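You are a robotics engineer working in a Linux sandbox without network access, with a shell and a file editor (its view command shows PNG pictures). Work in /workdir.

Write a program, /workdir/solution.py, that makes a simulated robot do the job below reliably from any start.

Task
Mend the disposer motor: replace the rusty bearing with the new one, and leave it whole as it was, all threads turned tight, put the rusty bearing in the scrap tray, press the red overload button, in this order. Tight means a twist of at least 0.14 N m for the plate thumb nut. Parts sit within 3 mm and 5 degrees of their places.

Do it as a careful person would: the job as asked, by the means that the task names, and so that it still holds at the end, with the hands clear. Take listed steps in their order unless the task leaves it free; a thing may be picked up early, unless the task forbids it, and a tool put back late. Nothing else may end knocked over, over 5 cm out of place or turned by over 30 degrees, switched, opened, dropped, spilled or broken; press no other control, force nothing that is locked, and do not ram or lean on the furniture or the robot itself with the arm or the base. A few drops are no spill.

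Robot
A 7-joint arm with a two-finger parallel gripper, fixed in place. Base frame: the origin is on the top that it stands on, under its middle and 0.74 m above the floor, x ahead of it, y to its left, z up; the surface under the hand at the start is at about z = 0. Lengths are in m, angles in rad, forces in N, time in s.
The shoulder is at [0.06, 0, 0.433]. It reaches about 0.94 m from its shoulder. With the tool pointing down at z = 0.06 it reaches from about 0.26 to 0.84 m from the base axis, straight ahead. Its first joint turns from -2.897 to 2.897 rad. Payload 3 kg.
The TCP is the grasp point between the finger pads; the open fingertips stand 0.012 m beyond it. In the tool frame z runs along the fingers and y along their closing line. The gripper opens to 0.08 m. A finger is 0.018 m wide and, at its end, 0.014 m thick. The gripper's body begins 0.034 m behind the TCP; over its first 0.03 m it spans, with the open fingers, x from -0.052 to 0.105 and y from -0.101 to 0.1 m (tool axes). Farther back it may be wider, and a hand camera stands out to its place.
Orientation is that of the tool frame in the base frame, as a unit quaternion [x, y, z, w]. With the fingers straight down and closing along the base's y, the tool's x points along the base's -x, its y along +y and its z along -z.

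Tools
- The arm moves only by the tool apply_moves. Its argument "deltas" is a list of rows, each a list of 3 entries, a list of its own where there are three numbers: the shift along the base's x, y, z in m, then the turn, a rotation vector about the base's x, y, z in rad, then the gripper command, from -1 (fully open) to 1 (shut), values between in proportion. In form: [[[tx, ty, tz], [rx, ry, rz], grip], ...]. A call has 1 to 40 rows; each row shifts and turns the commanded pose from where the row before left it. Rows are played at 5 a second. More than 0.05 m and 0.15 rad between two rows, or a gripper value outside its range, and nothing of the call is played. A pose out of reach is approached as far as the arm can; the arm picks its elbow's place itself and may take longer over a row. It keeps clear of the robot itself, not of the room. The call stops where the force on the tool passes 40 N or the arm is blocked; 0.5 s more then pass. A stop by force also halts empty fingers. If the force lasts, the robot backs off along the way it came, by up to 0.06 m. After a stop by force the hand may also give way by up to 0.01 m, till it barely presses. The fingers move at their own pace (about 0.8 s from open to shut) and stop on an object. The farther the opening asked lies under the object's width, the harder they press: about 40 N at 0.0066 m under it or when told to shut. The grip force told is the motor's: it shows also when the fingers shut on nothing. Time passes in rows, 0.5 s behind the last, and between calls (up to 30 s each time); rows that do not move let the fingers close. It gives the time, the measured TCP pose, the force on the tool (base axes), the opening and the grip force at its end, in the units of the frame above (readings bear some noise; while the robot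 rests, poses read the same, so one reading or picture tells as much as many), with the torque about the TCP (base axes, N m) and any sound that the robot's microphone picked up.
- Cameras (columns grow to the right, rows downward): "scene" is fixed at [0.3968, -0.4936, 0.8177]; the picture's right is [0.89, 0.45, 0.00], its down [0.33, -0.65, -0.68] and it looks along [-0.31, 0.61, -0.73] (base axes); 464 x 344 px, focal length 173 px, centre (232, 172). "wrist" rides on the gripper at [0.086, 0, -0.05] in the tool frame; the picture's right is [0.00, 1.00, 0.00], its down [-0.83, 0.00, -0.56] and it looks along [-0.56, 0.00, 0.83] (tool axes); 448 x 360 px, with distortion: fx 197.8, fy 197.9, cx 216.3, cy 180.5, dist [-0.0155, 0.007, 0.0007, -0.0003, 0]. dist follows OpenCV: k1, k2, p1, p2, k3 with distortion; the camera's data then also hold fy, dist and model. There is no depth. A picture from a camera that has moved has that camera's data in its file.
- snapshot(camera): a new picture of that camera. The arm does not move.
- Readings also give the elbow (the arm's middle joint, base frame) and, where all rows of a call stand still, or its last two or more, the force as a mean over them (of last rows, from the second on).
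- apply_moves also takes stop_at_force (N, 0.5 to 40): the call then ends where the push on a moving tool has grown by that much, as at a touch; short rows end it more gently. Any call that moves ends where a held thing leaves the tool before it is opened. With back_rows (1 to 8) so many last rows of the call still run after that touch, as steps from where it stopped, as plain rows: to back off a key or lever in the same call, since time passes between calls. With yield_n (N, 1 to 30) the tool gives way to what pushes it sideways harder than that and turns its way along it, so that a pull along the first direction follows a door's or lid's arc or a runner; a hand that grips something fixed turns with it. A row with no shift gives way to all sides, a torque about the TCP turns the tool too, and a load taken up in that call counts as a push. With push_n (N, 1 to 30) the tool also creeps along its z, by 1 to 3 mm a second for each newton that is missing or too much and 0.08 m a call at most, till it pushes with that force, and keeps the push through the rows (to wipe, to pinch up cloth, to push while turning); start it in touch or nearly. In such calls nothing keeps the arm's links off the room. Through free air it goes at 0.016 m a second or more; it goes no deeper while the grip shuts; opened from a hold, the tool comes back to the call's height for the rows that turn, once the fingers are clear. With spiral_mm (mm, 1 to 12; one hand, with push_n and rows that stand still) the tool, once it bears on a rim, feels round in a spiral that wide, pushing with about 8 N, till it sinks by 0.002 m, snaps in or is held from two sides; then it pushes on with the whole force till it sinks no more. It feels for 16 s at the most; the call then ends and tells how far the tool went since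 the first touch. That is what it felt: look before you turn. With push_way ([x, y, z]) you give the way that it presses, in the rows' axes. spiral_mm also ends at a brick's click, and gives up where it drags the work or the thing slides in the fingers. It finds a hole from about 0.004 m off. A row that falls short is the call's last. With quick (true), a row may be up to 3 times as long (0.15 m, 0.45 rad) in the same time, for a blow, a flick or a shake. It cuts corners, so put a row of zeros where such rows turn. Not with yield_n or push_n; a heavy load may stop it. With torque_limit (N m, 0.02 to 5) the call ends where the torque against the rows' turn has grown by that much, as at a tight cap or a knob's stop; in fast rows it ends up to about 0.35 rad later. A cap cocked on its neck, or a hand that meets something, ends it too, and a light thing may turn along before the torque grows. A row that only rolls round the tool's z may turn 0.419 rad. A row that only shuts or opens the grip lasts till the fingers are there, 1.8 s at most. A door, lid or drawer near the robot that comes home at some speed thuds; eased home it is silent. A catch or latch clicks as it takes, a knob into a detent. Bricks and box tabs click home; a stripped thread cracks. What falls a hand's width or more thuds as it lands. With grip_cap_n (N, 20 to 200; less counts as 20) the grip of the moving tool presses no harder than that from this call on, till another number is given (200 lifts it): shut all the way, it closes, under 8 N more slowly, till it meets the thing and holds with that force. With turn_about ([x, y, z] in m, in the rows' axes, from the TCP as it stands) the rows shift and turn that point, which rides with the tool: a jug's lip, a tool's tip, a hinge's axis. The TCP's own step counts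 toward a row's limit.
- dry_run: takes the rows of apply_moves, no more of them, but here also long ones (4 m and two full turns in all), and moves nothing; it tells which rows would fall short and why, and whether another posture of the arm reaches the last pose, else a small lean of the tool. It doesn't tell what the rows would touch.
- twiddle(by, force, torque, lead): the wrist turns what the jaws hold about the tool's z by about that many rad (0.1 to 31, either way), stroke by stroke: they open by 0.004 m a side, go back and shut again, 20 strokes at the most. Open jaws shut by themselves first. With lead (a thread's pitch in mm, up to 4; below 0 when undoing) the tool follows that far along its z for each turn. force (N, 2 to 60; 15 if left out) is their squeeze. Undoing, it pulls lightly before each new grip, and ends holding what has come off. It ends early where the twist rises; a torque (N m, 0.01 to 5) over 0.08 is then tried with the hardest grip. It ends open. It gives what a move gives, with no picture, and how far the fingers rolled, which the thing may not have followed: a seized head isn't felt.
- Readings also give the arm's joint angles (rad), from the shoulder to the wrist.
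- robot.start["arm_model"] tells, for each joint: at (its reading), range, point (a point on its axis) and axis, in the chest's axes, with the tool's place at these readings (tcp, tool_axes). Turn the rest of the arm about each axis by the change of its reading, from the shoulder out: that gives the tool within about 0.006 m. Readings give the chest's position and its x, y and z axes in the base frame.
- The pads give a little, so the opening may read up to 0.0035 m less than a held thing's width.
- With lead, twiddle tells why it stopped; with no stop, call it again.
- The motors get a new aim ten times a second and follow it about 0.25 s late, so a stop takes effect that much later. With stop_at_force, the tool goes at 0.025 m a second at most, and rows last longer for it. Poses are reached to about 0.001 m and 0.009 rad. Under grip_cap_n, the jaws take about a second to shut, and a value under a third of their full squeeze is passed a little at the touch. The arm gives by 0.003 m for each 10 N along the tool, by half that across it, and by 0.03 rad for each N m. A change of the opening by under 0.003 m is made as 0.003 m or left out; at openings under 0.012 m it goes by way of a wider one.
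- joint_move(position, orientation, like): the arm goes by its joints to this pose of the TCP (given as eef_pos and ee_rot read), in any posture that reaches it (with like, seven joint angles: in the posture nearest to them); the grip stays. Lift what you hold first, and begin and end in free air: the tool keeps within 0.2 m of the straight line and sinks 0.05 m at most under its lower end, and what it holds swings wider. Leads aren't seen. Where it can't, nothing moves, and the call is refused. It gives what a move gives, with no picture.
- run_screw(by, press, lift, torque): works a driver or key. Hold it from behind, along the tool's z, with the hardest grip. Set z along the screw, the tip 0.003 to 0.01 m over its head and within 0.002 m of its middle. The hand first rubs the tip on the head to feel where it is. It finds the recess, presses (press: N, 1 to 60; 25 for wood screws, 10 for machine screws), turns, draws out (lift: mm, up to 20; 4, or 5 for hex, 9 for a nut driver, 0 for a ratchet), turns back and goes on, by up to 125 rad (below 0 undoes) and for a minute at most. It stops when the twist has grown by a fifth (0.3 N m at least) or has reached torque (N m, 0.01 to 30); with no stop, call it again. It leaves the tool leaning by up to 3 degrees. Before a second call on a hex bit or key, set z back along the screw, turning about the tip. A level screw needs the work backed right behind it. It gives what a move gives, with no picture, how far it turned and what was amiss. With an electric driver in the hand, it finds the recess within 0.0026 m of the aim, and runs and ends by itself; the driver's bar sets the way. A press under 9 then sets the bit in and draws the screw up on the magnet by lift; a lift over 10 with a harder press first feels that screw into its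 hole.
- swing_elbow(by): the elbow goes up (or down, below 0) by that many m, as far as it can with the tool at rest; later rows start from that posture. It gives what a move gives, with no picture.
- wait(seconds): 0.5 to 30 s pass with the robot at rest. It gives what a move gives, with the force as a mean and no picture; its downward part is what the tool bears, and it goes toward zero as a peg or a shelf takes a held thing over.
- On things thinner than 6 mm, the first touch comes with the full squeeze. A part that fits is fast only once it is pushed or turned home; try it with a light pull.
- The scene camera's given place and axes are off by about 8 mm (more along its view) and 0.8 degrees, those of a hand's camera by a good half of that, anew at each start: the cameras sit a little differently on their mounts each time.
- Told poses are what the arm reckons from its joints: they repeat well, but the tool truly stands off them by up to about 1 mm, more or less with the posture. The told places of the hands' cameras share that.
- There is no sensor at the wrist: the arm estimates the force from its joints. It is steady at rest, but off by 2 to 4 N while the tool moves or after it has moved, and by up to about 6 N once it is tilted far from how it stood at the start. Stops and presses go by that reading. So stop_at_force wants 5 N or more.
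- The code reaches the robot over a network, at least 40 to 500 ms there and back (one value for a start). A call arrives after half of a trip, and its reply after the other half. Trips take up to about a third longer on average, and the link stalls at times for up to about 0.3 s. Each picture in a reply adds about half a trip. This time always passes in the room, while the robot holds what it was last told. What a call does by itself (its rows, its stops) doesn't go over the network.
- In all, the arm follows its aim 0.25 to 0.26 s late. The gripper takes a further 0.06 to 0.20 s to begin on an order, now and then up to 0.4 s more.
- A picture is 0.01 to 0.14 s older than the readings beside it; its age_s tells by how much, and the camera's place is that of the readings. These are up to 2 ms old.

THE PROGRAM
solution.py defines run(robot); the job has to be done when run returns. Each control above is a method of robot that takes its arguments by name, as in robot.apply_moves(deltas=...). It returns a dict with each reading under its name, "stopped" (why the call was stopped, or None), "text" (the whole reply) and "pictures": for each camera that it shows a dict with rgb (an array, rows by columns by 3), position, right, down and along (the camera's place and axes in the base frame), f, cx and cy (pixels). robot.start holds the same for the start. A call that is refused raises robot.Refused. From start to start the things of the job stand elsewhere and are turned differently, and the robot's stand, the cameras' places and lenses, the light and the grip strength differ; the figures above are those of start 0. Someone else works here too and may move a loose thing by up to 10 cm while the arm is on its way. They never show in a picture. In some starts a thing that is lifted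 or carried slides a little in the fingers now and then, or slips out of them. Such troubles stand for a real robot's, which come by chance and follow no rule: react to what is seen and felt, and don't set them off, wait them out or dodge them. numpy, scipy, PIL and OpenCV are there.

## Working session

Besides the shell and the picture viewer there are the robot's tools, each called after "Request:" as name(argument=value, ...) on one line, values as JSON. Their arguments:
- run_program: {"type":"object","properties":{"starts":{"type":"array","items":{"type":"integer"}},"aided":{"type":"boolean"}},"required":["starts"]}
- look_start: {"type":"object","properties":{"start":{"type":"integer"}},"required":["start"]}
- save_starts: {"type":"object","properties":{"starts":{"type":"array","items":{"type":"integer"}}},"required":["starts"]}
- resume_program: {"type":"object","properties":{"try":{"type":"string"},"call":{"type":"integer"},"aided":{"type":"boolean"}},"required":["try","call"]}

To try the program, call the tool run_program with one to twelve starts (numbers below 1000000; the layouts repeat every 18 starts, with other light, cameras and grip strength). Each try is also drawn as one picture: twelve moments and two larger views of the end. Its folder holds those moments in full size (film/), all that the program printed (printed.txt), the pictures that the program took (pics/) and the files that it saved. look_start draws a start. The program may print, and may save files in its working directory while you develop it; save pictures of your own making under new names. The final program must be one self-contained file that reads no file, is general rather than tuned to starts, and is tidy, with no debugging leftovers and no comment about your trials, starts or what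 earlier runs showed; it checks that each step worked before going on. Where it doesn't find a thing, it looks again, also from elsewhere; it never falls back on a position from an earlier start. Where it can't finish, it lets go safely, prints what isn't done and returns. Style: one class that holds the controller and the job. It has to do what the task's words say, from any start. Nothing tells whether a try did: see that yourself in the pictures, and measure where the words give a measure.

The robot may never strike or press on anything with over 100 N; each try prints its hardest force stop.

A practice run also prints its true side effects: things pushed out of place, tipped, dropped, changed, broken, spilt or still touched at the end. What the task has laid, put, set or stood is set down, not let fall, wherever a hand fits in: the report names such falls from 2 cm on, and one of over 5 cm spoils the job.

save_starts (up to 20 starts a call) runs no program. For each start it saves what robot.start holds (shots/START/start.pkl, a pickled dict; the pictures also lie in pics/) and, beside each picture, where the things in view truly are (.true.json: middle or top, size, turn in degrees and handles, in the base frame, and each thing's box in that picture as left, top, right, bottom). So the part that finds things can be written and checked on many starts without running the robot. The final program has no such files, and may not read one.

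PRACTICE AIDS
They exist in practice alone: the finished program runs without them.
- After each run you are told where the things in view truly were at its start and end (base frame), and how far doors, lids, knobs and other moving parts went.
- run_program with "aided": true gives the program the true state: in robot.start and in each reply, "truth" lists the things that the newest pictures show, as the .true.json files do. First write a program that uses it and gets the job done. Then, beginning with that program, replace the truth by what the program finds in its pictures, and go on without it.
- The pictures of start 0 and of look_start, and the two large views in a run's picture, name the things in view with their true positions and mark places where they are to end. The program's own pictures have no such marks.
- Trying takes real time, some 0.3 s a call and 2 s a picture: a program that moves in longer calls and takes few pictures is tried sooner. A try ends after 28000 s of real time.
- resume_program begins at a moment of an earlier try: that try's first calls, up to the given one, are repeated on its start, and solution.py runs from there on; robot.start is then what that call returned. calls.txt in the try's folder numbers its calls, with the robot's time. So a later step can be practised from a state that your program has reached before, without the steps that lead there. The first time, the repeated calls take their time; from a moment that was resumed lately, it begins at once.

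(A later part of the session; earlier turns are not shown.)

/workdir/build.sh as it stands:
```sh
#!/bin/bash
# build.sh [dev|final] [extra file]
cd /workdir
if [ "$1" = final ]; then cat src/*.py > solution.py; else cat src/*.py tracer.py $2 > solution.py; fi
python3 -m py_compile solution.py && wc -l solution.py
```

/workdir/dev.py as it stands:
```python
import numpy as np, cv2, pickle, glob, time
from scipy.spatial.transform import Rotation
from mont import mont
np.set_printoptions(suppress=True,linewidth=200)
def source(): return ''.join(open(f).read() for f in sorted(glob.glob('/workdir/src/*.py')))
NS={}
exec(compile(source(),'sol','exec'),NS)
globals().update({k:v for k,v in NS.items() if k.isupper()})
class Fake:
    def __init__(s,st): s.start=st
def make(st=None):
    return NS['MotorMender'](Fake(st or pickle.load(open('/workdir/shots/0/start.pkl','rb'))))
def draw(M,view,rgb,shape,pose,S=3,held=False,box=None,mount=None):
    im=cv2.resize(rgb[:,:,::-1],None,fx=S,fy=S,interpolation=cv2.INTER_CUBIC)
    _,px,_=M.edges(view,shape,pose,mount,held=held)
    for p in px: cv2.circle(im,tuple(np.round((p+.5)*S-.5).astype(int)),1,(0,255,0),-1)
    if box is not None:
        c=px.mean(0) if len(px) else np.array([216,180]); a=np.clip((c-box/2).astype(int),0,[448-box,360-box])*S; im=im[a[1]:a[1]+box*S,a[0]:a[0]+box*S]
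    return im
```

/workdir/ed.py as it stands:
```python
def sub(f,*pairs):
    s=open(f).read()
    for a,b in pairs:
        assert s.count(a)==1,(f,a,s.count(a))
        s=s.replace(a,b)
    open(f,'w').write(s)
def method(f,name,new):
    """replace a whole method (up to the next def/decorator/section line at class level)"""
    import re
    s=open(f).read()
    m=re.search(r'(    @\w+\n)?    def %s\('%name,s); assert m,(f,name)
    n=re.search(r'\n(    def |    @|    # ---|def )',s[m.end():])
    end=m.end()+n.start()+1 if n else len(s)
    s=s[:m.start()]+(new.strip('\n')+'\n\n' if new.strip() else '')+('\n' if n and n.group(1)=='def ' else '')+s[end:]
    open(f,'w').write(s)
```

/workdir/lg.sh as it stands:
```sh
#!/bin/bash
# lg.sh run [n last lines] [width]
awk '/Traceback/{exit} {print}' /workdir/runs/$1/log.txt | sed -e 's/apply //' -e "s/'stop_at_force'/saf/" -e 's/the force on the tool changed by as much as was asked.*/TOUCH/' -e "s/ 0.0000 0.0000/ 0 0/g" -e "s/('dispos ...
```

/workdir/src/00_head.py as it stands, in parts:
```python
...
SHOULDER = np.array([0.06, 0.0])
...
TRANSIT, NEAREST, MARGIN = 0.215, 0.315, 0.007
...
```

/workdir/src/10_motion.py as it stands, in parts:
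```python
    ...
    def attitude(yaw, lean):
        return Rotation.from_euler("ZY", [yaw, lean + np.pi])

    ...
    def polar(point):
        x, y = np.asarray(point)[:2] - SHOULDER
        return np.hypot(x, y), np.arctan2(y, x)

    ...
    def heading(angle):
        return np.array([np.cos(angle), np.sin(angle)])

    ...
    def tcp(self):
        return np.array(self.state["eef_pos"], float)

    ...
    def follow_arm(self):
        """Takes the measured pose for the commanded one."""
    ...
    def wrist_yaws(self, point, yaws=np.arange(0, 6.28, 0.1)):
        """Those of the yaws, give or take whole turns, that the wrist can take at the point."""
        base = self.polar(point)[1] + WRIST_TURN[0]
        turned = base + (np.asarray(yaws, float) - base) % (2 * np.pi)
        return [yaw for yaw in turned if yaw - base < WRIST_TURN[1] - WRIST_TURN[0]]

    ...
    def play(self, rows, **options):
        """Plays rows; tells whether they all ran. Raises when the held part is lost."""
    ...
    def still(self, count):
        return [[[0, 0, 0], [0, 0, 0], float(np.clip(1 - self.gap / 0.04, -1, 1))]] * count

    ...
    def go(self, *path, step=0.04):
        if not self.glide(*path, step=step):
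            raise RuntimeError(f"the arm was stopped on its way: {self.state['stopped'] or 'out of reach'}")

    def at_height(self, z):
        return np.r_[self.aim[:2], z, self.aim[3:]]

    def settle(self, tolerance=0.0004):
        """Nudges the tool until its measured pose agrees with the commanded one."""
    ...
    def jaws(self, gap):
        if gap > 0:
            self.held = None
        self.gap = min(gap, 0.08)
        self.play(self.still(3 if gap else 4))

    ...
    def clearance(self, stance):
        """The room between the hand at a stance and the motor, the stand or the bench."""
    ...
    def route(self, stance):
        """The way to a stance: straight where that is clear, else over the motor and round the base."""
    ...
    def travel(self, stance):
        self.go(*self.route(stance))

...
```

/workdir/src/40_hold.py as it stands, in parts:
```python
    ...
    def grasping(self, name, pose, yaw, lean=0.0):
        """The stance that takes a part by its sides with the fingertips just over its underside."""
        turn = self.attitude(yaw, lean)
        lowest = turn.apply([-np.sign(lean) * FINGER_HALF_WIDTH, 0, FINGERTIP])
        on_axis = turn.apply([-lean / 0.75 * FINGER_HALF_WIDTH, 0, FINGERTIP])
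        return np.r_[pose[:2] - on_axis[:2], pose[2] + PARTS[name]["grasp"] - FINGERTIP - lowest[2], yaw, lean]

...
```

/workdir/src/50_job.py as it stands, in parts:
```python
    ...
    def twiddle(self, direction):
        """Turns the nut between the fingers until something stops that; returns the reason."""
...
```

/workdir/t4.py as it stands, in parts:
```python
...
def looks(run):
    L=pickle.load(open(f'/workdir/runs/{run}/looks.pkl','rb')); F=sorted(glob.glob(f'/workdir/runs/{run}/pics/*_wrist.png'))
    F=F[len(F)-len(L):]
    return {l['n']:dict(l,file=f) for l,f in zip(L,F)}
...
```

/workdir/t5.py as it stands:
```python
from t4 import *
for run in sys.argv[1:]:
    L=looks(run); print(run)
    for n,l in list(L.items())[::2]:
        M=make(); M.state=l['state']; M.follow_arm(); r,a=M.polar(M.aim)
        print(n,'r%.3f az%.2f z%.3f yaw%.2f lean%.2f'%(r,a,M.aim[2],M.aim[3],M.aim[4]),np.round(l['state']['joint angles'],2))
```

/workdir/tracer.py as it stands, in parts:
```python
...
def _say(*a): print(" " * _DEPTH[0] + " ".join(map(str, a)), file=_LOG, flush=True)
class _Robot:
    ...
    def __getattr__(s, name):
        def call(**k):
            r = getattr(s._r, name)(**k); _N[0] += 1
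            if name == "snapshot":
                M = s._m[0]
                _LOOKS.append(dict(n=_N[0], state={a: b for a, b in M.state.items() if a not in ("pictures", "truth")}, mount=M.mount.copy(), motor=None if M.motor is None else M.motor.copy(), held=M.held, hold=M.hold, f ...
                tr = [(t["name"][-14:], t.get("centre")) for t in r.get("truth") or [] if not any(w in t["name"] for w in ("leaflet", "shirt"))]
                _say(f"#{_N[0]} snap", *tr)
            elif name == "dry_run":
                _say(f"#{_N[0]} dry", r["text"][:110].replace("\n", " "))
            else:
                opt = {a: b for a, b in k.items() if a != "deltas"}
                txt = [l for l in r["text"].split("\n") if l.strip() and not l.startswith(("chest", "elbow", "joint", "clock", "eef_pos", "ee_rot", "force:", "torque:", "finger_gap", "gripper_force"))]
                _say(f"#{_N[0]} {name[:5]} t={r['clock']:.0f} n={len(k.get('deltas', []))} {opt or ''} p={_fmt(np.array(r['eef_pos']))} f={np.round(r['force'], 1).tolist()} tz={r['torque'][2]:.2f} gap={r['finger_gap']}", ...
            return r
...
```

View /workdir/v/a.png

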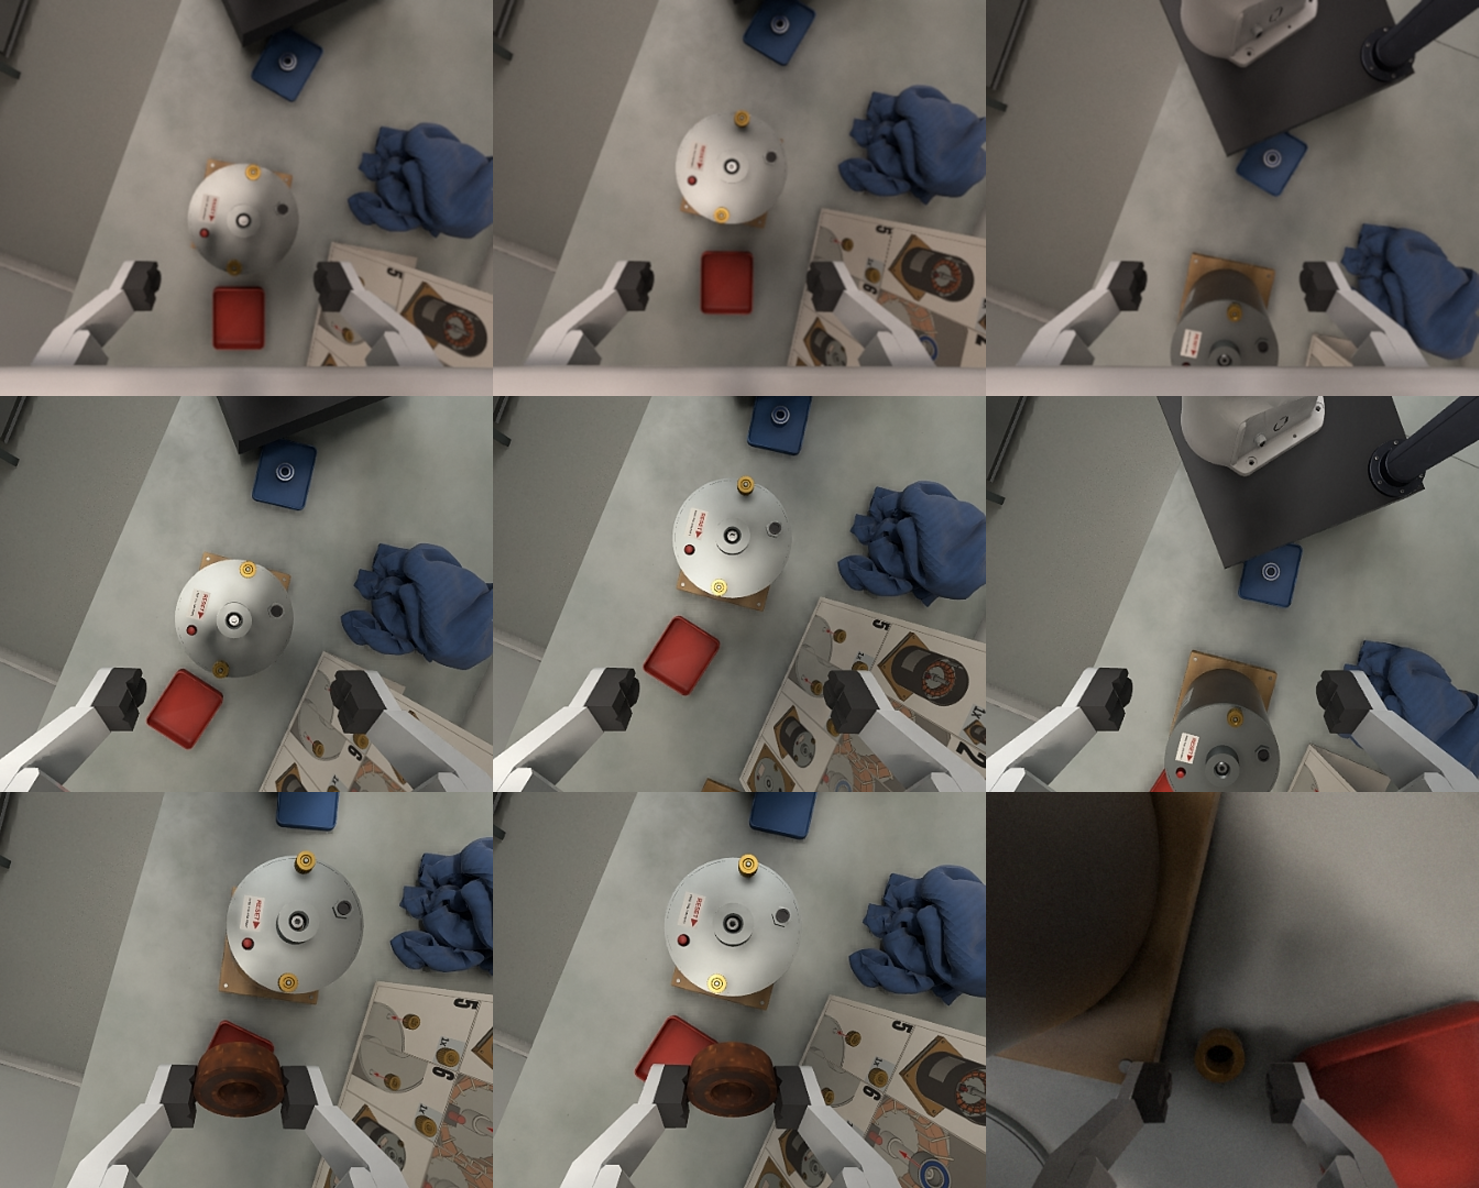

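```bash
cd /workdir && ./lg.sh 012_start14 10000 200 | grep -A75 -m1 "> pick collar" | tail -52 | grep -v "snap\|^ *#[0-9]* t=" ; python3 t5.py 012_start3 012_start5 | awk 'NR<12 || (NR>26 && NR<36)'; grep -n "view[3579] " runs/012_start2/log.txt | head; python3 - <<'EOF'
from t4 import *
L=looks('012_start16'); l=L[23]; print(repr(l['mount']),repr(l['motor']))
EOF
```

```text
  < go_down [0.7170 0.1177 0.0126 0.6000 0.0000]
  sightings view194 ()
  > search {name:collar,pose:[0.7170 0.1177 -0.0014 0 0 0.0000]}
   sightings view197 ((0.9167,[0.6579 0.1754 -0.0001 0 0 0.0000]))
  #199 dry every row is in reach
  < go_down [0.6581 0.1752 0.0164 -0.9832 0.4000]
  sightings view202 ((0.9247,[0.6582 0.1761 -0.0006 0 0 0.0000]))
  > close_on {name:collar,pose:[0.6582 0.1761 -0.0006 0 0 0.0000]} view202 -0.9832 0.4
   fit (view202) d= [-0.1, 0.1, -0.2, 0.0, 0.0, 0.0] 0.91
   fit (view202,view204) d= [-0.0, 0.1, 0.2, 0.0, 0.0, 0.0] 0.81
  #209 dry every row is in reach
  < go_down [0.6583 0.1760 0.0165 -0.9832 0.4000]
  sightings view212 ((0.8602,[0.6581 0.1762 -0.0003 0 0 0.0000]))
  > close_on {name:collar,pose:[0.6581 0.1762 -0.0003 0 0 0.0000]} view212 -0.9832 0.4
   fit (view212) d= [-0.0, 0.0, -0.1, 0.0, 0.0, 0.0] 0.84
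   fit (view212,view214) d= [-0.1, 0.1, 0.9, 0.0, 0.0, 0.0] 0.73
  #219 dry every row is in reach
  < go_down [0.6581 0.1761 0.0174 -0.9832 0.4000]
  sightings view222 ((0.8602,[0.6580 0.1761 -0.0004 0 0 0.0000]))
  > close_on {name:collar,pose:[0.6580 0.1761 -0.0004 0 0 0.0000]} view222 -0.9832 0.4
   fit (view222) d= [-0.0, 0.0, -0.2, 0.0, 0.0, 0.0] 0.86
   fit (view222,view224) d= [0.0, 0.1, 0.0, 0.0, 0.0, 0.0] 0.77
012_start3
3 r0.473 az0.49 z0.370 yaw0.49 lean0.57 [ 0.24  0.2   0.27  1.94 -0.04  1.58  0.04]
7 r0.280 az0.48 z0.370 yaw0.48 lean0.57 [ 0.23 -0.39  0.24  2.59  0.06  1.5  -0.07]
11 r0.475 az0.39 z0.230 yaw0.18 lean0.00 [-0.02  0.16  0.39  2.48 -0.12  0.51  0.29]
15 r0.478 az0.58 z0.230 yaw2.38 lean0.00 [-0.23  0.23  0.78  2.47 -0.33  0.53 -1.57]
20 r0.418 az0.57 z0.215 yaw1.51 lean0.00 [-0.22  0.09  0.76  2.66 -0.16  0.42 -0.82]
45 r0.535 az0.42 z0.215 yaw1.50 lean0.00 [-0.17  0.38  0.57  2.26 -0.37  0.58 -0.82]
68 r0.475 az0.49 z0.215 yaw-0.06 lean-0.00 [-0.28  0.26  0.72  2.48 -0.36  0.5   0.81]
90 r0.475 az0.49 z0.215 yaw2.03 lean0.00 [-0.64  0.42  1.06  2.45 -0.7   0.59 -1.05]
112 r0.475 az0.49 z0.215 yaw2.03 lean0.00 [-0.62  0.4   1.04  2.45 -0.67  0.58 -1.07]
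144 r0.214 az0.73 z0.083 yaw2.80 lean-0.01 [-1.05 -0.66  2.38  2.89  2.07  0.51 -3.48]
283 r0.398 az-0.13 z0.039 yaw0.30 lean0.00 [-2.26 -0.91  2.44  2.4   1.62  0.53 -1.54]
291 r0.620 az0.35 z0.330 yaw0.35 lean0.56 [-2.19 -0.98  2.13  1.2   0.62  1.89 -0.35]
301 r0.475 az0.49 z0.215 yaw-0.07 lean0.00 [-1.32 -0.7   1.87  2.4   1.04  0.8  -0.15]
012_start5
3 r0.511 az1.19 z0.370 yaw1.19 lean0.57 [ 1.28  0.31 -0.1   1.78  0.02  1.63 -0.02]
7 r0.310 az1.18 z0.370 yaw1.18 lean0.57 [ 1.33 -0.28 -0.14  2.5  -0.03  1.49  0.03]
11 r0.510 az1.10 z0.231 yaw0.88 lean-0.00 [ 1.13  0.23 -0.03  2.37  0.02  0.54  0.21]
15 r0.510 az1.27 z0.231 yaw3.09 lean-0.00 [ 0.92  0.24  0.34  2.36 -0.15  0.56 -1.7 ]
19 r0.512 az1.27 z0.250 yaw-0.22 lean-0.00 [ 1.22  0.19  0.05  2.36 -0.02  0.59  1.51]
6: sightings view3 ((0.7035,[0.2734 0.4938 -0.0157 0.9514 0.0000 0.0000]))
14:  sightings view9 ((0.7441,[0.2720 0.4936 0.0003 0.9493 0.0000 0.0000]))
34: sightings view3 ()
35: sightings view5 ()
36: sightings view7 ()
array([ 0.00331709,  0.00074047, -0.01451898,  0.0043292 , -0.00341843, -0.00477163]) array([ 0.17302706,  0.38987517,  0.        ,  0.83969707, -0.        , -0.        ])
```

```bash
cd /workdir && python3 - <<'EOF'
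from ed import *
sub('tracer.py',("""gap={r['finger_gap']}", *txt)""","""gap={r['finger_gap']} j={np.round(r['joint angles'], 1).tolist()}".replace(", ", ","), *txt)"""),
('''"finger_gap", "gripper_force"))''','''"finger_gap", "gripper_force", "mean force", "stops so"))'''))
EOF
cat > e1.py <<'EOF'
def experiment(M):
    M.mount=np.array([0.00331709,0.00074047,-0.01451898,0.0043292,-0.00341843,-0.00477163]); M.motor=np.array([0.17302706,0.38987517,0,0.83969707,0,0]); M.calibrated=True
    az=M.polar(M.aim)[1]; base=M.aim.copy()
    def roll(yaw,rate=0.4):
        d=yaw-M.aim[3]; n=int(abs(d)/rate)+1
        ax=-M.aim_turn.apply([0,0,1])
        M.play([[[0,0,0],(ax*d/n).tolist(),M.still(1)[0][2]]]*n+M.still(1))
        M.aim[3]=yaw; M.aim_turn=M.attitude(*M.aim[3:])
    M.go(M.at_height(.2))
    for lo,hi in ((-1.4,3.0),(-0.8,2.4)):
        _say('range',lo,hi)
        for k in range(3):
            roll(az+lo); roll(az+hi)
    _say('slow')
    for k in range(2):
        roll(az-1.4,.14); roll(az+3,.14)
    _say('joint_move')
    M.go(np.r_[M.aim[:2],.3,az+.8,0])
    j=M.state['joint angles']
    M.state=M.robot.joint_move(position=M.tcp.tolist(),orientation=M.attitude(az+.8,0).as_quat().tolist(),like=[az,0,0,j[3],0,j[5],-.8]); M.follow_arm()
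    M.go(np.r_[base[:3],az+.8,0]); M.settle()
    for k in range(5):
        M.state=M.robot.twiddle(by=-2.6,force=15,lead=-1.0)
EOF
./build.sh dev e1.py
```

```text
1232 solution.py
```

Request:
resume_program(try="012_start16", call=27, aided=true)

```text
start 16: the program ran to its end; ended at 217 s after 28 calls; force stops 0; side effects: none; picture: runs/013_start16/film.png
truly, at the start (base frame, m): jammed disposer motor middle [0.173, 0.391, 0.083], turned 48.0 degrees; new bearing middle [-0.028, 0.307, 0.01], turned 62.0 degrees; motor end plate middle [0.173, 0.391, 0.16], turned 48.0 degrees; plate thumb nut middle [0.127, 0.34, 0.16], turned 48.0 degrees; plate thumb nut middle [0.219, 0.442, 0.16], turned 48.0 degrees; jam scrap top [0.326, 0.572, 0.004], turned 31.0 degrees; red overload button middle [0.232, 0.378, 0.153], slid to -0.0 (shut 0.0, open 0.004)
truly, at the end (base frame, m): jammed disposer motor middle [0.172, 0.388, 0.083], turned 49.0 degrees; new bearing middle [-0.028, 0.307, 0.01], turned 62.0 degrees; motor end plate middle [0.172, 0.388, 0.16], turned 49.0 degrees; plate thumb nut middle [0.127, 0.336, 0.162], turned 76.0 degrees; plate thumb nut middle [0.218, 0.44, 0.16], turned 49.0 degrees; jam scrap top [0.326, 0.572, 0.004], turned 31.0 degrees; red overload button middle [0.231, 0.376, 0.153], slid to -0.0 (shut 0.0, open 0.004); spare bearing tray middle [-0.028, 0.307, 0.006], turned 62.0 degrees; scrap tray middle [0.326, 0.572, 0.011], turned 31.0 degrees; blue work t-shirt middle [-0.124, 0.551, 0.04], its own corners (two of the hem, then the upper outer ends) [[-0.048, 0.461, 0.002], [-0.145, 0.545, 0.002], [0.02, 0.553, 0.002], [-0.122, 0.449, 0.001]], the middle of its top edge [-0.202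, 0.662, 0.005], 13% lying open
truly, parts that move: red overload button slides from 0 (shut) to 4 (open) mm: -0 at the start, -0 to -0 on the way, -0 at the end
```

```bash
cd /workdir; ./lg.sh 013_start16 100 200 | sed 's/{[^}]*}//'
```

```text
#1 t=42 n=2  p=[0.1269 0.3396 0.1994] f=[-0.7,0.7,-1.0] tz=-0.14 gap=0.0374 j=[0.8,-0.0,0.6,2.9,0.1,0.3,-1.1]
range -1.4 3.0
#2 t=44 n=8  p=[0.1267 0.3392 0.1999] f=[0.8,0.4,-0.2] tz=-0.23 gap=0.0374 j=[0.6,-0.1,0.8,2.9,0.1,0.3,1.3]
#3 t=47 n=13  p=[0.1268 0.3399 0.1991] f=[0.7,-0.8,0.0] tz=-0.01 gap=0.0374 j=[0.9,-0.0,0.5,2.9,0.1,0.3,-3.1]
#4 t=50 n=13  p=[0.1274 0.3392 0.1993] f=[-0.2,-0.5,-0.2] tz=0.04 gap=0.0374 j=[0.6,-0.0,0.8,2.9,0.1,0.3,1.3]
#5 t=54 n=13  p=[0.1268 0.3396 0.1993] f=[0.7,-0.1,-0.9] tz=-0.06 gap=0.0374 j=[0.9,-0.0,0.5,2.9,0.1,0.3,-3.0]
#6 t=57 n=13  p=[0.1270 0.3393 0.1995] f=[-0.1,-1.1,1.0] tz=-0.16 gap=0.0374 j=[0.7,-0.0,0.8,2.9,0.1,0.3,1.3]
#7 t=60 n=13  p=[0.1269 0.3393 0.2000] f=[0.3,-0.2,0.3] tz=-0.18 gap=0.0374 j=[0.9,-0.0,0.5,2.9,0.1,0.3,-3.0]
range -0.8 2.4
#8 t=63 n=11  p=[0.1268 0.3398 0.2000] f=[-0.4,-1.4,-0.5] tz=-0.15 gap=0.0374 j=[0.7,-0.0,0.7,2.9,0.1,0.3,0.7]
#9 t=66 n=10  p=[0.1271 0.3396 0.1998] f=[-0.5,-1.1,-0.8] tz=-0.13 gap=0.0374 j=[0.9,-0.0,0.5,2.9,0.1,0.3,-2.4]
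#10 t=68 n=10  p=[0.1265 0.3394 0.2000] f=[-0.2,0.8,0.3] tz=-0.14 gap=0.0374 j=[0.7,-0.0,0.7,2.9,0.2,0.3,0.7]
#11 t=71 n=10  p=[0.1267 0.3391 0.1990] f=[-0.1,-0.3,0.4] tz=0.08 gap=0.0374 j=[0.9,-0.0,0.5,2.9,0.1,0.3,-2.4]
#12 t=73 n=10  p=[0.1268 0.3392 0.2001] f=[0.5,-0.4,-1.0] tz=-0.14 gap=0.0374 j=[0.7,-0.0,0.7,2.9,0.1,0.3,0.7]
#13 t=76 n=10  p=[0.1268 0.3391 0.1996] f=[0.1,1.0,-1.6] tz=0.11 gap=0.0374 j=[0.9,-0.0,0.5,2.9,0.0,0.3,-2.4]
slow
#14 t=82 n=29  p=[0.1271 0.3394 0.1996] f=[1.0,-0.3,-0.3] tz=-0.02 gap=0.0374 j=[0.7,-0.0,0.8,2.9,0.2,0.3,1.3]
#15 t=90 n=33  p=[0.1268 0.3395 0.1992] f=[0.6,-0.3,-0.4] tz=0.03 gap=0.0374 j=[0.9,-0.0,0.5,2.9,0.1,0.2,-3.0]
#16 t=97 n=33  p=[0.1269 0.3395 0.1992] f=[0.0,0.3,0.7] tz=-0.09 gap=0.0374 j=[0.7,-0.0,0.8,2.9,0.2,0.3,1.3]
#17 t=104 n=33  p=[0.1267 0.3395 0.1993] f=[-0.2,0.2,-0.6] tz=-0.13 gap=0.0374 j=[0.9,-0.0,0.5,2.9,0.1,0.2,-3.1]
joint_move
#18 t=108 n=17  p=[0.1267 0.3392 0.2987] f=[-0.1,0.0,0.2] tz=-0.13 gap=0.0374 j=[0.7,-0.5,0.7,2.8,0.4,0.7,-1.1]
#19 joint t=110 n=0 {'position': [0.1267,0.3392,0.2987],'orientation': [-0.885859216774764,0.4639541443453239,5.42432327159198e-17,2.84089978911825e-17],'like': [np.float64(1.3766853853286363),0,0,2.8
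#20 t=112 n=5  p=[0.1274 0.3392 0.1682] f=[-0.9,2.0,-0.5] tz=0.16 gap=0.0374 j=[1.3,0.1,0.0,2.9,0.0,0.2,-0.8]
#21 t=113 n=2  p=[0.1266 0.3403 0.1684] f=[-0.5,0.3,-1.2] tz=0.05 gap=0.0374 j=[1.3,0.1,0.0,2.9,0.0,0.2,-0.8]
#22 t=114 n=2  p=[0.1272 0.3398 0.1684] f=[0.4,0.9,-1.2] tz=0.01 gap=0.0374 j=[1.4,0.1,0.0,2.9,-0.0,0.2,-0.8]
#23 t=115 n=2  p=[0.1268 0.3397 0.1683] f=[0.7,0.8,0.7] tz=-0.06 gap=0.0374 j=[1.3,0.1,0.0,2.9,-0.0,0.2,-0.8]
#24 twidd t=126 n=0  p=[0.1272 0.3394 0.1686] f=[-0.7,1.1,-0.2] tz=-0.23 gap=0.0337 j=[0.8,0.1,0.5,2.9,-0.3,0.2,-3.2] fingers rolled: -2.601 strokes: 2
#25 twidd t=144 n=0  p=[0.1269 0.3393 0.1692] f=[-0.1,1.3,-1.1] tz=-0.09 gap=0.0332 j=[0.3,0.2,0.9,2.8,-0.7,0.2,-3.4] fingers rolled: -2.601 strokes: 2
#26 twidd t=171 n=0  p=[0.1269 0.3394 0.1694] f=[0.6,0.3,-0.8] tz=-0.09 gap=0.0332 j=[0.3,0.2,0.9,2.8,-0.6,0.2,-2.9] fingers rolled: -2.601 strokes: 3
#27 twidd t=189 n=0  p=[0.1270 0.3391 0.1697] f=[0.1,0.8,-1.5] tz=0.02 gap=0.0343 j=[0.1,0.2,1.0,2.8,-0.8,0.3,-3.3] fingers rolled: -2.601 strokes: 2
#28 twidd t=217 n=0  p=[0.1268 0.3367 0.1717] f=[1.0,-0.4,1.2] tz=-0.16 gap=0.0343 j=[0.2,0.2,1.0,2.8,-0.7,0.3,-2.8] fingers rolled: -2.601 strokes: 3
mount [0.0033 0.0007 -0.0145 0.0043 -0.0034 -0.0048]
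```

```bash
cd /workdir && ./lg.sh 012_start16 10000 250 | grep -A60 "put_on near" | grep "twidd\|thread_on\|TOUCH\|spiral" | sed 's/{[^}]*}//' ; ./lg.sh 012_start3 10000 250 | grep -A70 "put_on near" | grep "twidd\|thread_on\|TOUCH\|spiral" | sed 's/{[^}]*}//'; grep -n "#35 " runs/011_start3/log.txt | cut -c1-100; grep -n "twidd" runs/012_start3/log.txt | head -1 | cut -c1-60
cat > e2.py <<'EOF'
def experiment(M):
    def roll(d,rate=0.4,**k):
        n=int(abs(d)/rate)+1
        ax=-M.aim_turn.apply([0,0,1])
        M.play([[[0,0,0],(ax*d/n).tolist(),M.still(1)[0][2]]]*n+M.still(2),**k)
        M.aim[3]+=d; M.aim_turn=M.attitude(*M.aim[3:])
    def ang():
        r=M.robot.snapshot(camera='wrist')
        return [(t['name'][-5:],t.get('turn'),t.get('yaw'),t.get('turned')) for t in r['truth'] if 'nut' in t['name'] or 'jammed' in t['name']], [t for t in r['truth'] if 'nut' in t['name']][:1]
    M.gap=M.state['finger_gap']
    roll(1.2)
    roll(-0.3,.05)
    M.jaws(0)
    _say(ang())
    for k in range(34):
        roll(-0.06 if k<22 else -0.15,.03)
        _say('R',round(M.state['joint angles'][6],3),M.state['torque'][2],M.state['gripper_force'],ang()[0] if k%3==0 else '',[l for l in M.state['text'].split('\n') if 'heard' in l])
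    M.jaws(.036)
    _say('R open',M.state['torque'][2],ang()[0])
EOF
./build.sh dev e2.py
```

```text
 > thread_on near stud
  #257 t=859 n=7  p=[0.1320 0.3264 0.1784] f=[-2.8, 0.0, 1.3] tz=0.25 gap=0.0202 stops so far: 1, the hardest at 40 N stopped in row 3: TOUCH
  #258 t=864 n=3  p=[0.1311 0.3266 0.1730] f=[-0.7, 1.3, -0.2] tz=0.12 gap=0.0202 mean force: [-0.34, -0.28, 4.56] the tool went since the first touch: [-0.0004, -0.0002, -0.0045] stops so far: 1, the hardest at 40 N stop
 < thread_on -0.0007808
 #259 twidd t=931 n=0  p=[0.1316 0.3262 0.1708] f=[-1.8, -0.8, -0.2] tz=0.01 gap=0.0326 mean force: [-1.64, -0.92, -0.2] stops so far: 1, the hardest at 40 N fingers rolled: 19.199 strokes: 7
 #260 twidd t=994 n=0  p=[0.1317 0.3257 0.1697] f=[0.5, -0.2, 1.3] tz=-0.04 gap=0.0326 mean force: [0.39, -0.34, 1.39] stops so far: 1, the hardest at 40 N fingers rolled: 15.708 strokes: 6
 #261 twidd t=1063 n=0  p=[0.1320 0.3257 0.1689] f=[0.1, -0.4, 0.0] tz=-0.08 gap=0.0326 mean force: [0.08, -0.34, -0.05] stops so far: 1, the hardest at 40 N fingers rolled: 8.971 strokes: 8 stopped:
 > thread_on near stud
  #238 t=697 n=7  p=[0.4109 0.2275 0.1742] f=[-2.1, -0.5, 0.7] tz=0.03 gap=0.0203 stopped in row 5: TOUCH
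 < thread_on -9.813e-05
 #239 twidd t=760 n=0  p=[0.4107 0.2265 0.1711] f=[-1.1, -1.2, -1.5] tz=0.06 gap=0.0327 mean force: [-1.03, -1.27, -1.43] fingers rolled: 19.199 strokes: 7
 #240 twidd t=840 n=0  p=[0.4103 0.2261 0.1691] f=[0.7, 0.8, -1.2] tz=0.06 gap=0.0327 mean force: [0.48, 0.64, -1.39] fingers rolled: 18.972 strokes: 8
 #241 twidd t=860 n=0  p=[0.4101 0.2263 0.1690] f=[0.6, -1.0, -1.3] tz=-0.01 gap=0.0327 mean force: [0.56, -0.98, -1.21] fingers rolled: 0.035 strokes: 2 stopped: the twist at the wrist rose to the t
63: #35 apply t=59 n=6 {'stop_at_force': 8} p=[0.4114 0.2266 0.1676] f=[-0.7, -1.2, 0.2] tz=0.14 gap
50: #28 twidd t=105 n=0 {'by': -31, 'force': 15, 'lead': -1.
1228 solution.py
```

Request:
resume_program(try="012_start3", call=27, aided=true)

```text
start 3: the program ran to its end; ended at 119 s after 52 calls; force stops 0; side effects: none; picture: runs/014_start3/film.png
truly, at the start (base frame, m): jammed disposer motor middle [0.48, 0.222, 0.083], turned -4.0 degrees; new bearing middle [0.219, 0.144, 0.01], turned 2.0 degrees; motor end plate middle [0.48, 0.222, 0.16], turned -4.0 degrees; plate thumb nut middle [0.411, 0.226, 0.16], turned -4.0 degrees; plate thumb nut middle [0.549, 0.217, 0.16], turned -4.0 degrees; jam scrap top [0.713, 0.228, 0.004], turned -20.0 degrees; red overload button middle [0.507, 0.168, 0.153], slid to -0.0 (shut 0.0, open 0.004)
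truly, at the end (base frame, m): jammed disposer motor middle [0.48, 0.222, 0.083], turned -4.0 degrees; new bearing middle [0.219, 0.144, 0.01], turned 2.0 degrees; motor end plate middle [0.48, 0.222, 0.16], turned -4.0 degrees; plate thumb nut middle [0.411, 0.226, 0.16], turned -34.0 degrees; jam scrap top [0.713, 0.228, 0.004], turned -20.0 degrees; red overload button middle [0.507, 0.168, 0.153], slid to -0.0 (shut 0.0, open 0.004); spare bearing tray middle [0.219, 0.144, 0.006], turned 2.0 degrees; blue work t-shirt middle [0.352, 0.477, 0.04], its own corners (two of the hem, then the upper outer ends) [[0.342, 0.36, 0.002], [0.333, 0.488, 0.002], [0.456, 0.376, 0.002], [0.281, 0.404, 0.001]], the middle of its top edge [0.376, 0.611, 0.005], 13% lying open; scrap tray middle [0.713, 0.228, 0.011], turned -20.0 degrees; disposer motor leaflet middle [0.735, 0.458, 0.133], turned -6.0 degrees
truly, parts that move: red overload button slides from 0 (shut) to 4 (open) mm: -0 at the start, -0 to -0 on the way, -0 at the end
```

```bash
cd /workdir && grep "^R\|^(\|Err" runs/014_start3/log.txt | cut -c1-330; head -3 runs/014_start3/log.txt | cut -c1-200
```

```text
([('motor', None, -4.0, None), ('b nut', None, -4.0, None)], [{'name': 'plate thumb nut', 'centre': [0.411, 0.226, 0.16], 'size': [0.022, 0.021, 0.012], 'yaw': -4.0, 'tilt': 0, 'foot_top_z': [0.154, 0.166]}])
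R -1.292 0.17 36.9 [('motor', None, -4.0, None), ('b nut', None, -7.0, None)] []
R -1.243 0.16 36.7  []
R -1.185 0.24 37.2  []
R -1.141 0.21 36.8 [('motor', None, -4.0, None), ('b nut', None, -17.0, None)] []
R -1.089 0.39 36.9  []
R -1.042 0.3 36.5  []
R -0.991 0.41 37.5 [('motor', None, -4.0, None), ('b nut', None, -27.0, None)] []
R -0.941 0.41 36.9  []
R -0.887 0.32 37.3  []
R -0.833 0.22 37.3 [('motor', None, -4.0, None), ('b nut', None, -30.0, None)] []
R -0.784 0.16 37.0  []
R -0.731 0.14 37.4  []
R -0.681 0.21 37.1 [('motor', None, -4.0, None), ('b nut', None, -30.0, None)] []
R -0.627 0.13 37.1  []
R -0.569 0.05 36.7  []
R -0.515 0.11 37.2 [('motor', None, -4.0, None), ('b nut', None, -30.0, None)] []
R -0.463 0.08 36.4  []
R -0.415 0.29 36.9  []
R -0.365 0.1 37.1 [('motor', None, -4.0, None), ('b nut', None, -31.0, None), ('b nut', None, -4.0, None)] []
R -0.309 0.17 36.7  []
R -0.253 0.16 36.6  []
R -0.202 0.26 37.2 [('motor', None, -4.0, None), ('b nut', None, -31.0, None), ('b nut', None, -4.0, None)] []
R -0.07 0.11 36.9  []
R 0.07 -0.02 36.4  []
R 0.19 0.43 36.5 [('motor', None, -4.0, None), ('b nut', None, -32.0, None), ('b nut', None, -4.0, None)] []
R 0.328 0.19 37.5  []
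R 0.463 0.02 37.1  []
R 0.593 -0.06 37.3 [('motor', None, -4.0, None), ('b nut', None, -32.0, None), ('b nut', None, -4.0, None)] []
R 0.719 0.12 37.2  []
R 0.85 0.17 37.3  []
R 0.988 0.07 37.1 [('motor', None, -4.0, None), ('b nut', None, -33.0, None), ('b nut', None, -4.0, None)] []
R 1.126 -0.09 37.2  []
R 1.257 0.09 36.8  []
R 1.391 0.23 37.6 [('motor', None, -4.0, None), ('b nut', None, -34.0, None), ('b nut', None, -4.0, None)] []
R open 0.0 [('motor', None, -4.0, None), ('b nut', None, -34.0, None)]
#1 apply t=43 n=5  p=[0.4119 0.2266 0.1677] f=[0.1,-1.1,0.5] tz=0.01 gap=0.0376 j=[-0.4,0.3,0.8,2.6,-0.7,0.4,-1.6]
#2 apply t=46 n=8  p=[0.4112 0.2266 0.1679] f=[0.3,-0.5,0.6] tz=-0.02 gap=0.0376 j=[-0.3,0.3,0.7,2.6,-0.7,0.4,-1.3]
#3 apply t=47 n=4  p=[0.4110 0.2264 0.1678] f=[-0.5,-1.4,0.5] tz=-0.02 gap=0.0203 j=[-0.3,0.3,0.7,2.6,-0.7,0.4,-1.3]
```

```bash
cd /workdir && grep -n twiddle runs/012_start16/calls.txt | tail -8; ./lg.sh 012_start16 10000 250 | grep -A60 "put_on far" | grep "twidd\|thread_on\|TOUCH\|spiral" | sed 's/{[^}]*}//'
cat > e2.py <<'EOF'
def experiment(M):
    def roll(d,rate=0.4,**k):
        n=int(abs(d)/rate)+1
        ax=-M.aim_turn.apply([0,0,1])
        M.play([[[0,0,0],(ax*d/n).tolist(),M.still(1)[0][2]]]*n+M.still(2),**k)
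        M.aim[3]+=d; M.aim_turn=M.attitude(*M.aim[3:])
    def ang():
        r=M.robot.snapshot(camera='wrist')
        return [(t['name'][-5:],t.get('yaw')) for t in r['truth'] if 'nut' in t['name'] or 'jammed' in t['name']]
    M.gap=M.state['finger_gap']
    _say('R',M.state['joint angles'],ang())
    roll(M.state['joint angles'][6]+2.2)
    roll(-0.3,.05)
    M.go(M.at_height(.168))
    M.jaws(0)
    for k in range(22):
        roll(-0.12,.03)
        _say('R',round(M.state['joint angles'][6],3),M.state['torque'][2],M.state['gripper_force'],ang() if k%2==0 else '',[l for l in M.state['text'].split('\n') if 'heard' in l])
    M.jaws(.036)
    _say('R open',M.state['torque'][2],ang())
EOF
./build.sh dev e2.py
```

```text
65:65 546.6 s twiddle
66:66 575.7 s twiddle
259:259 931.2 s twiddle
260:260 994.3 s twiddle
261:261 1063.1 s twiddle
290:290 1159.5 s twiddle
291:291 1219.5 s twiddle
292:292 1254.6 s twiddle
 > thread_on far stud
  #289 t=1098 n=7  p=[0.2167 0.4343 0.1743] f=[0.9, -1.0, 1.4] tz=0.21 gap=0.0202 stops so far: 1, the hardest at 40 N stopped in row 5: TOUCH
 < thread_on 0.0001423
 #290 twidd t=1160 n=0  p=[0.2162 0.4349 0.1722] f=[-0.1, -0.6, -0.3] tz=0.01 gap=0.0326 mean force: [-0.12, -0.49, -0.24] stops so far: 1, the hardest at 40 N fingers rolled: 19.199 strokes: 7
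 #291 twidd t=1220 n=0  p=[0.2163 0.4347 0.1683] f=[-0.1, -1.0, 1.1] tz=-0.09 gap=0.0326 mean force: [-0.2, -0.87, 1.17] stops so far: 1, the hardest at 40 N fingers rolled: 15.708 strokes: 6
 #292 twidd t=1255 n=0  p=[0.2171 0.4340 0.1669] f=[1.1, -1.6, 0.4] tz=-0.04 gap=0.0323 mean force: [1.15, -1.56, 0.34] stops so far: 1, the hardest at 40 N fingers rolled: 2.723 strokes: 4 stopped: 
1229 solution.py
```

Request:
resume_program(try="012_start16", call=292, aided=true)

```text
start 16: the program ran to its end; ended at 962 s after 40 calls; force stops 3, the hardest at 40 N; side effects: none; picture: runs/015_start16/film.png
truly, at the start (base frame, m): jammed disposer motor middle [0.173, 0.391, 0.083], turned 48.0 degrees; new bearing middle [-0.028, 0.307, 0.01], turned 62.0 degrees; motor end plate middle [0.173, 0.391, 0.16], turned 48.0 degrees; plate thumb nut middle [0.127, 0.34, 0.16], turned 48.0 degrees; plate thumb nut middle [0.219, 0.442, 0.16], turned 48.0 degrees; jam scrap top [0.326, 0.572, 0.004], turned 31.0 degrees; red overload button middle [0.232, 0.378, 0.153], slid to -0.0 (shut 0.0, open 0.004)
truly, at the end (base frame, m): jammed disposer motor middle [0.174, 0.381, 0.083], turned 52.0 degrees; new bearing middle [-0.028, 0.307, 0.01], turned 62.0 degrees; bronze collar middle [0.342, 0.247, 0.006], turned -63.0 degrees; motor end plate middle [0.399, 0.431, 0.01], turned 74.0 degrees; rusty bearing middle [0.405, 0.367, 0.01], turned -34.0 degrees; jam scrap top [0.326, 0.572, 0.004], turned 31.0 degrees; blue work t-shirt middle [-0.124, 0.551, 0.04], its own corners (two of the hem, then the upper outer ends) [[-0.048, 0.461, 0.002], [-0.145, 0.545, 0.002], [0.02, 0.553, 0.002], [-0.122, 0.449, 0.001]], the middle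 of its top edge [-0.202, 0.662, 0.005], 13% lying open; spare bearing tray middle [-0.028, 0.307, 0.006], turned 62.0 degrees
truly, parts that move: red overload button slides from 0 (shut) to 4 (open) mm: -0 at the start, -0 to -0 on the way, -0 at the end
```

```bash
cd /workdir; grep "^R\|^(\|Err" runs/015_start16/log.txt | cut -c1-200
```

```text
R [0.188, 0.859, 1.869, 2.442, -0.962, 0.716, -3.009] [('motor', 52.0), ('b nut', -106.0)]
R -2.452 -0.21 28.8 [('motor', 52.0), ('b nut', -106.0)] []
R -2.604 -0.15 29.0  []
R -2.541 -0.05 28.2 [('motor', 52.0), ('b nut', -106.0)] []
R -2.471 -0.07 29.0  []
R -2.442 -0.17 28.5 [('motor', 52.0), ('b nut', -106.0)] []
R -2.377 0.04 28.8  []
R -2.313 -0.06 28.2 [('motor', 52.0), ('b nut', -106.0)] []
R -2.295 0.12 29.1  []
R -2.246 0.01 29.1 [('motor', 52.0), ('b nut', -106.0)] []
R -2.145 -0.04 28.5  []
R -2.061 -0.1 28.4 [('motor', 52.0), ('b nut', -106.0)] []
R -1.899 0.08 28.7  []
R -1.915 0.04 28.3 [('motor', 52.0), ('b nut', -106.0)] []
R -1.916 0.13 28.9  []
R -1.916 0.14 28.8 [('motor', 52.0), ('b nut', -106.0)] []
R -1.916 0.15 28.7  []
R -1.916 0.14 28.5 [('motor', 52.0), ('b nut', -106.0)] []
R -1.916 0.14 29.2  []
R -1.916 0.14 28.7 [('motor', 52.0), ('b nut', -106.0)] []
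R -1.916 0.15 29.0  []
R -1.916 0.15 28.5 [('motor', 52.0), ('b nut', -106.0)] []
R -1.916 0.16 28.7  []
R open 0.16 [('motor', 52.0), ('b nut', -106.0)]
```

```bash
cd /workdir && cat > e3.py <<'EOF'
def experiment(M):
    import json
    T=json.loads('''TRUTH''')
    tr={t['name']:t for t in M.robot.start['truth']}
    m=tr['jammed disposer motor']['centre']
    k=min(T,key=lambda k:np.hypot(T[k][0]-m[0],T[k][1]-m[1])); b=np.array([T[k][2],T[k][3],.004,0,0,0])
    M.motor=np.array([m[0],m[1],0,0,0,0.])
    az=M.polar(M.motor)[1]
    M.go(M.at_height(.4)); M.travel([*M.motor[:2],.37,az+.8,0])
    j=M.state['joint angles']
    M.state=M.robot.joint_move(position=M.tcp.tolist(),orientation=M.attitude(az+.8,0).as_quat().tolist(),like=[az,0,0,j[3],0,j[5],-.8]); M.follow_arm()
    M.jaws(.051); M.go(M.at_height(.215))
    out=[]
    for lean in (0,.12,-.12,.25,-.25,.4,-.4,.55,.7,.85):
        for yaw in M.wrist_yaws(b,np.arange(0,6.28,.2)):
            st=M.grasping('new bearing',b,yaw,lean)
            if M.clearance(st)<=0.0005: continue
            radius,angle=M.polar(st)
            near=st-np.r_[M.attitude(*st[3:]).apply([0,0,.065]),0,0]; res=[]
            for height,swing in ((.16,0),(.12,-.5),(.12,.5)):
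                entry=SHOULDER+max(M.polar(near)[0],NEAREST)*M.heading(angle+swing)
                way=[np.r_[entry,TRANSIT,near[3:]],np.r_[near[:2],max(height,near[2]),near[3:]],near,st]
                rows=M.rows([*M.route(way[0]),*way],.12,.6)
                t=M.robot._r.dry_run(deltas=rows)['text']; res.append((len(rows),t))
                if 'fall short' not in t: break
            out.append((st,res))
    _pk.dump((M.motor,b,out),open('study.pkl','wb'))
EOF
python3 - <<'EOF'
import json
T=json.load(open('/workdir/truth18.json'))
d={k:[*v['jammed disposer motor'][:2],*v['new bearing'][:2]] for k,v in T.items()}
s=open('/workdir/e3.py').read().replace('TRUTH',json.dumps(d)); open('/workdir/e3.py','w').write(s); print(d)
EOF
./build.sh dev e3.py
```

```text
{'0': [0.482, 0.182, 0.244, 0.137], '1': [0.46, 0.064, 0.256, 0.088], '2': [0.272, 0.494, 0.057, 0.248], '3': [0.48, 0.222, 0.219, 0.144], '4': [0.183, 0.42, -0.057, 0.262], '5': [0.251, 0.47, 0.061, 0.25], '6': [0.174, 0.466, 0.044, 0.246], '7': [0.505, 0.115, 0.284, 0.132], '8': [0.523, 0.099, 0.239, 0.109], '9': [0.411, -0.142, 0.3, 0.056], '10': [0.399, 0.15, 0.204, 0.156], '11': [0.276, 0.47, -0.009, 0.279], '12': [0.493, 0.15, 0.204, 0.082], '13': [0.407, 0.145, 0.198, 0.175], '14': [0.516, 0.197, 0.191, 0.181], '15': [0.563, 0.109, 0.299, 0.119], '16': [0.173, 0.391, -0.028, 0.307], '17': [0.52, 0.153, 0.297, 0.208]}
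1236 solution.py
```

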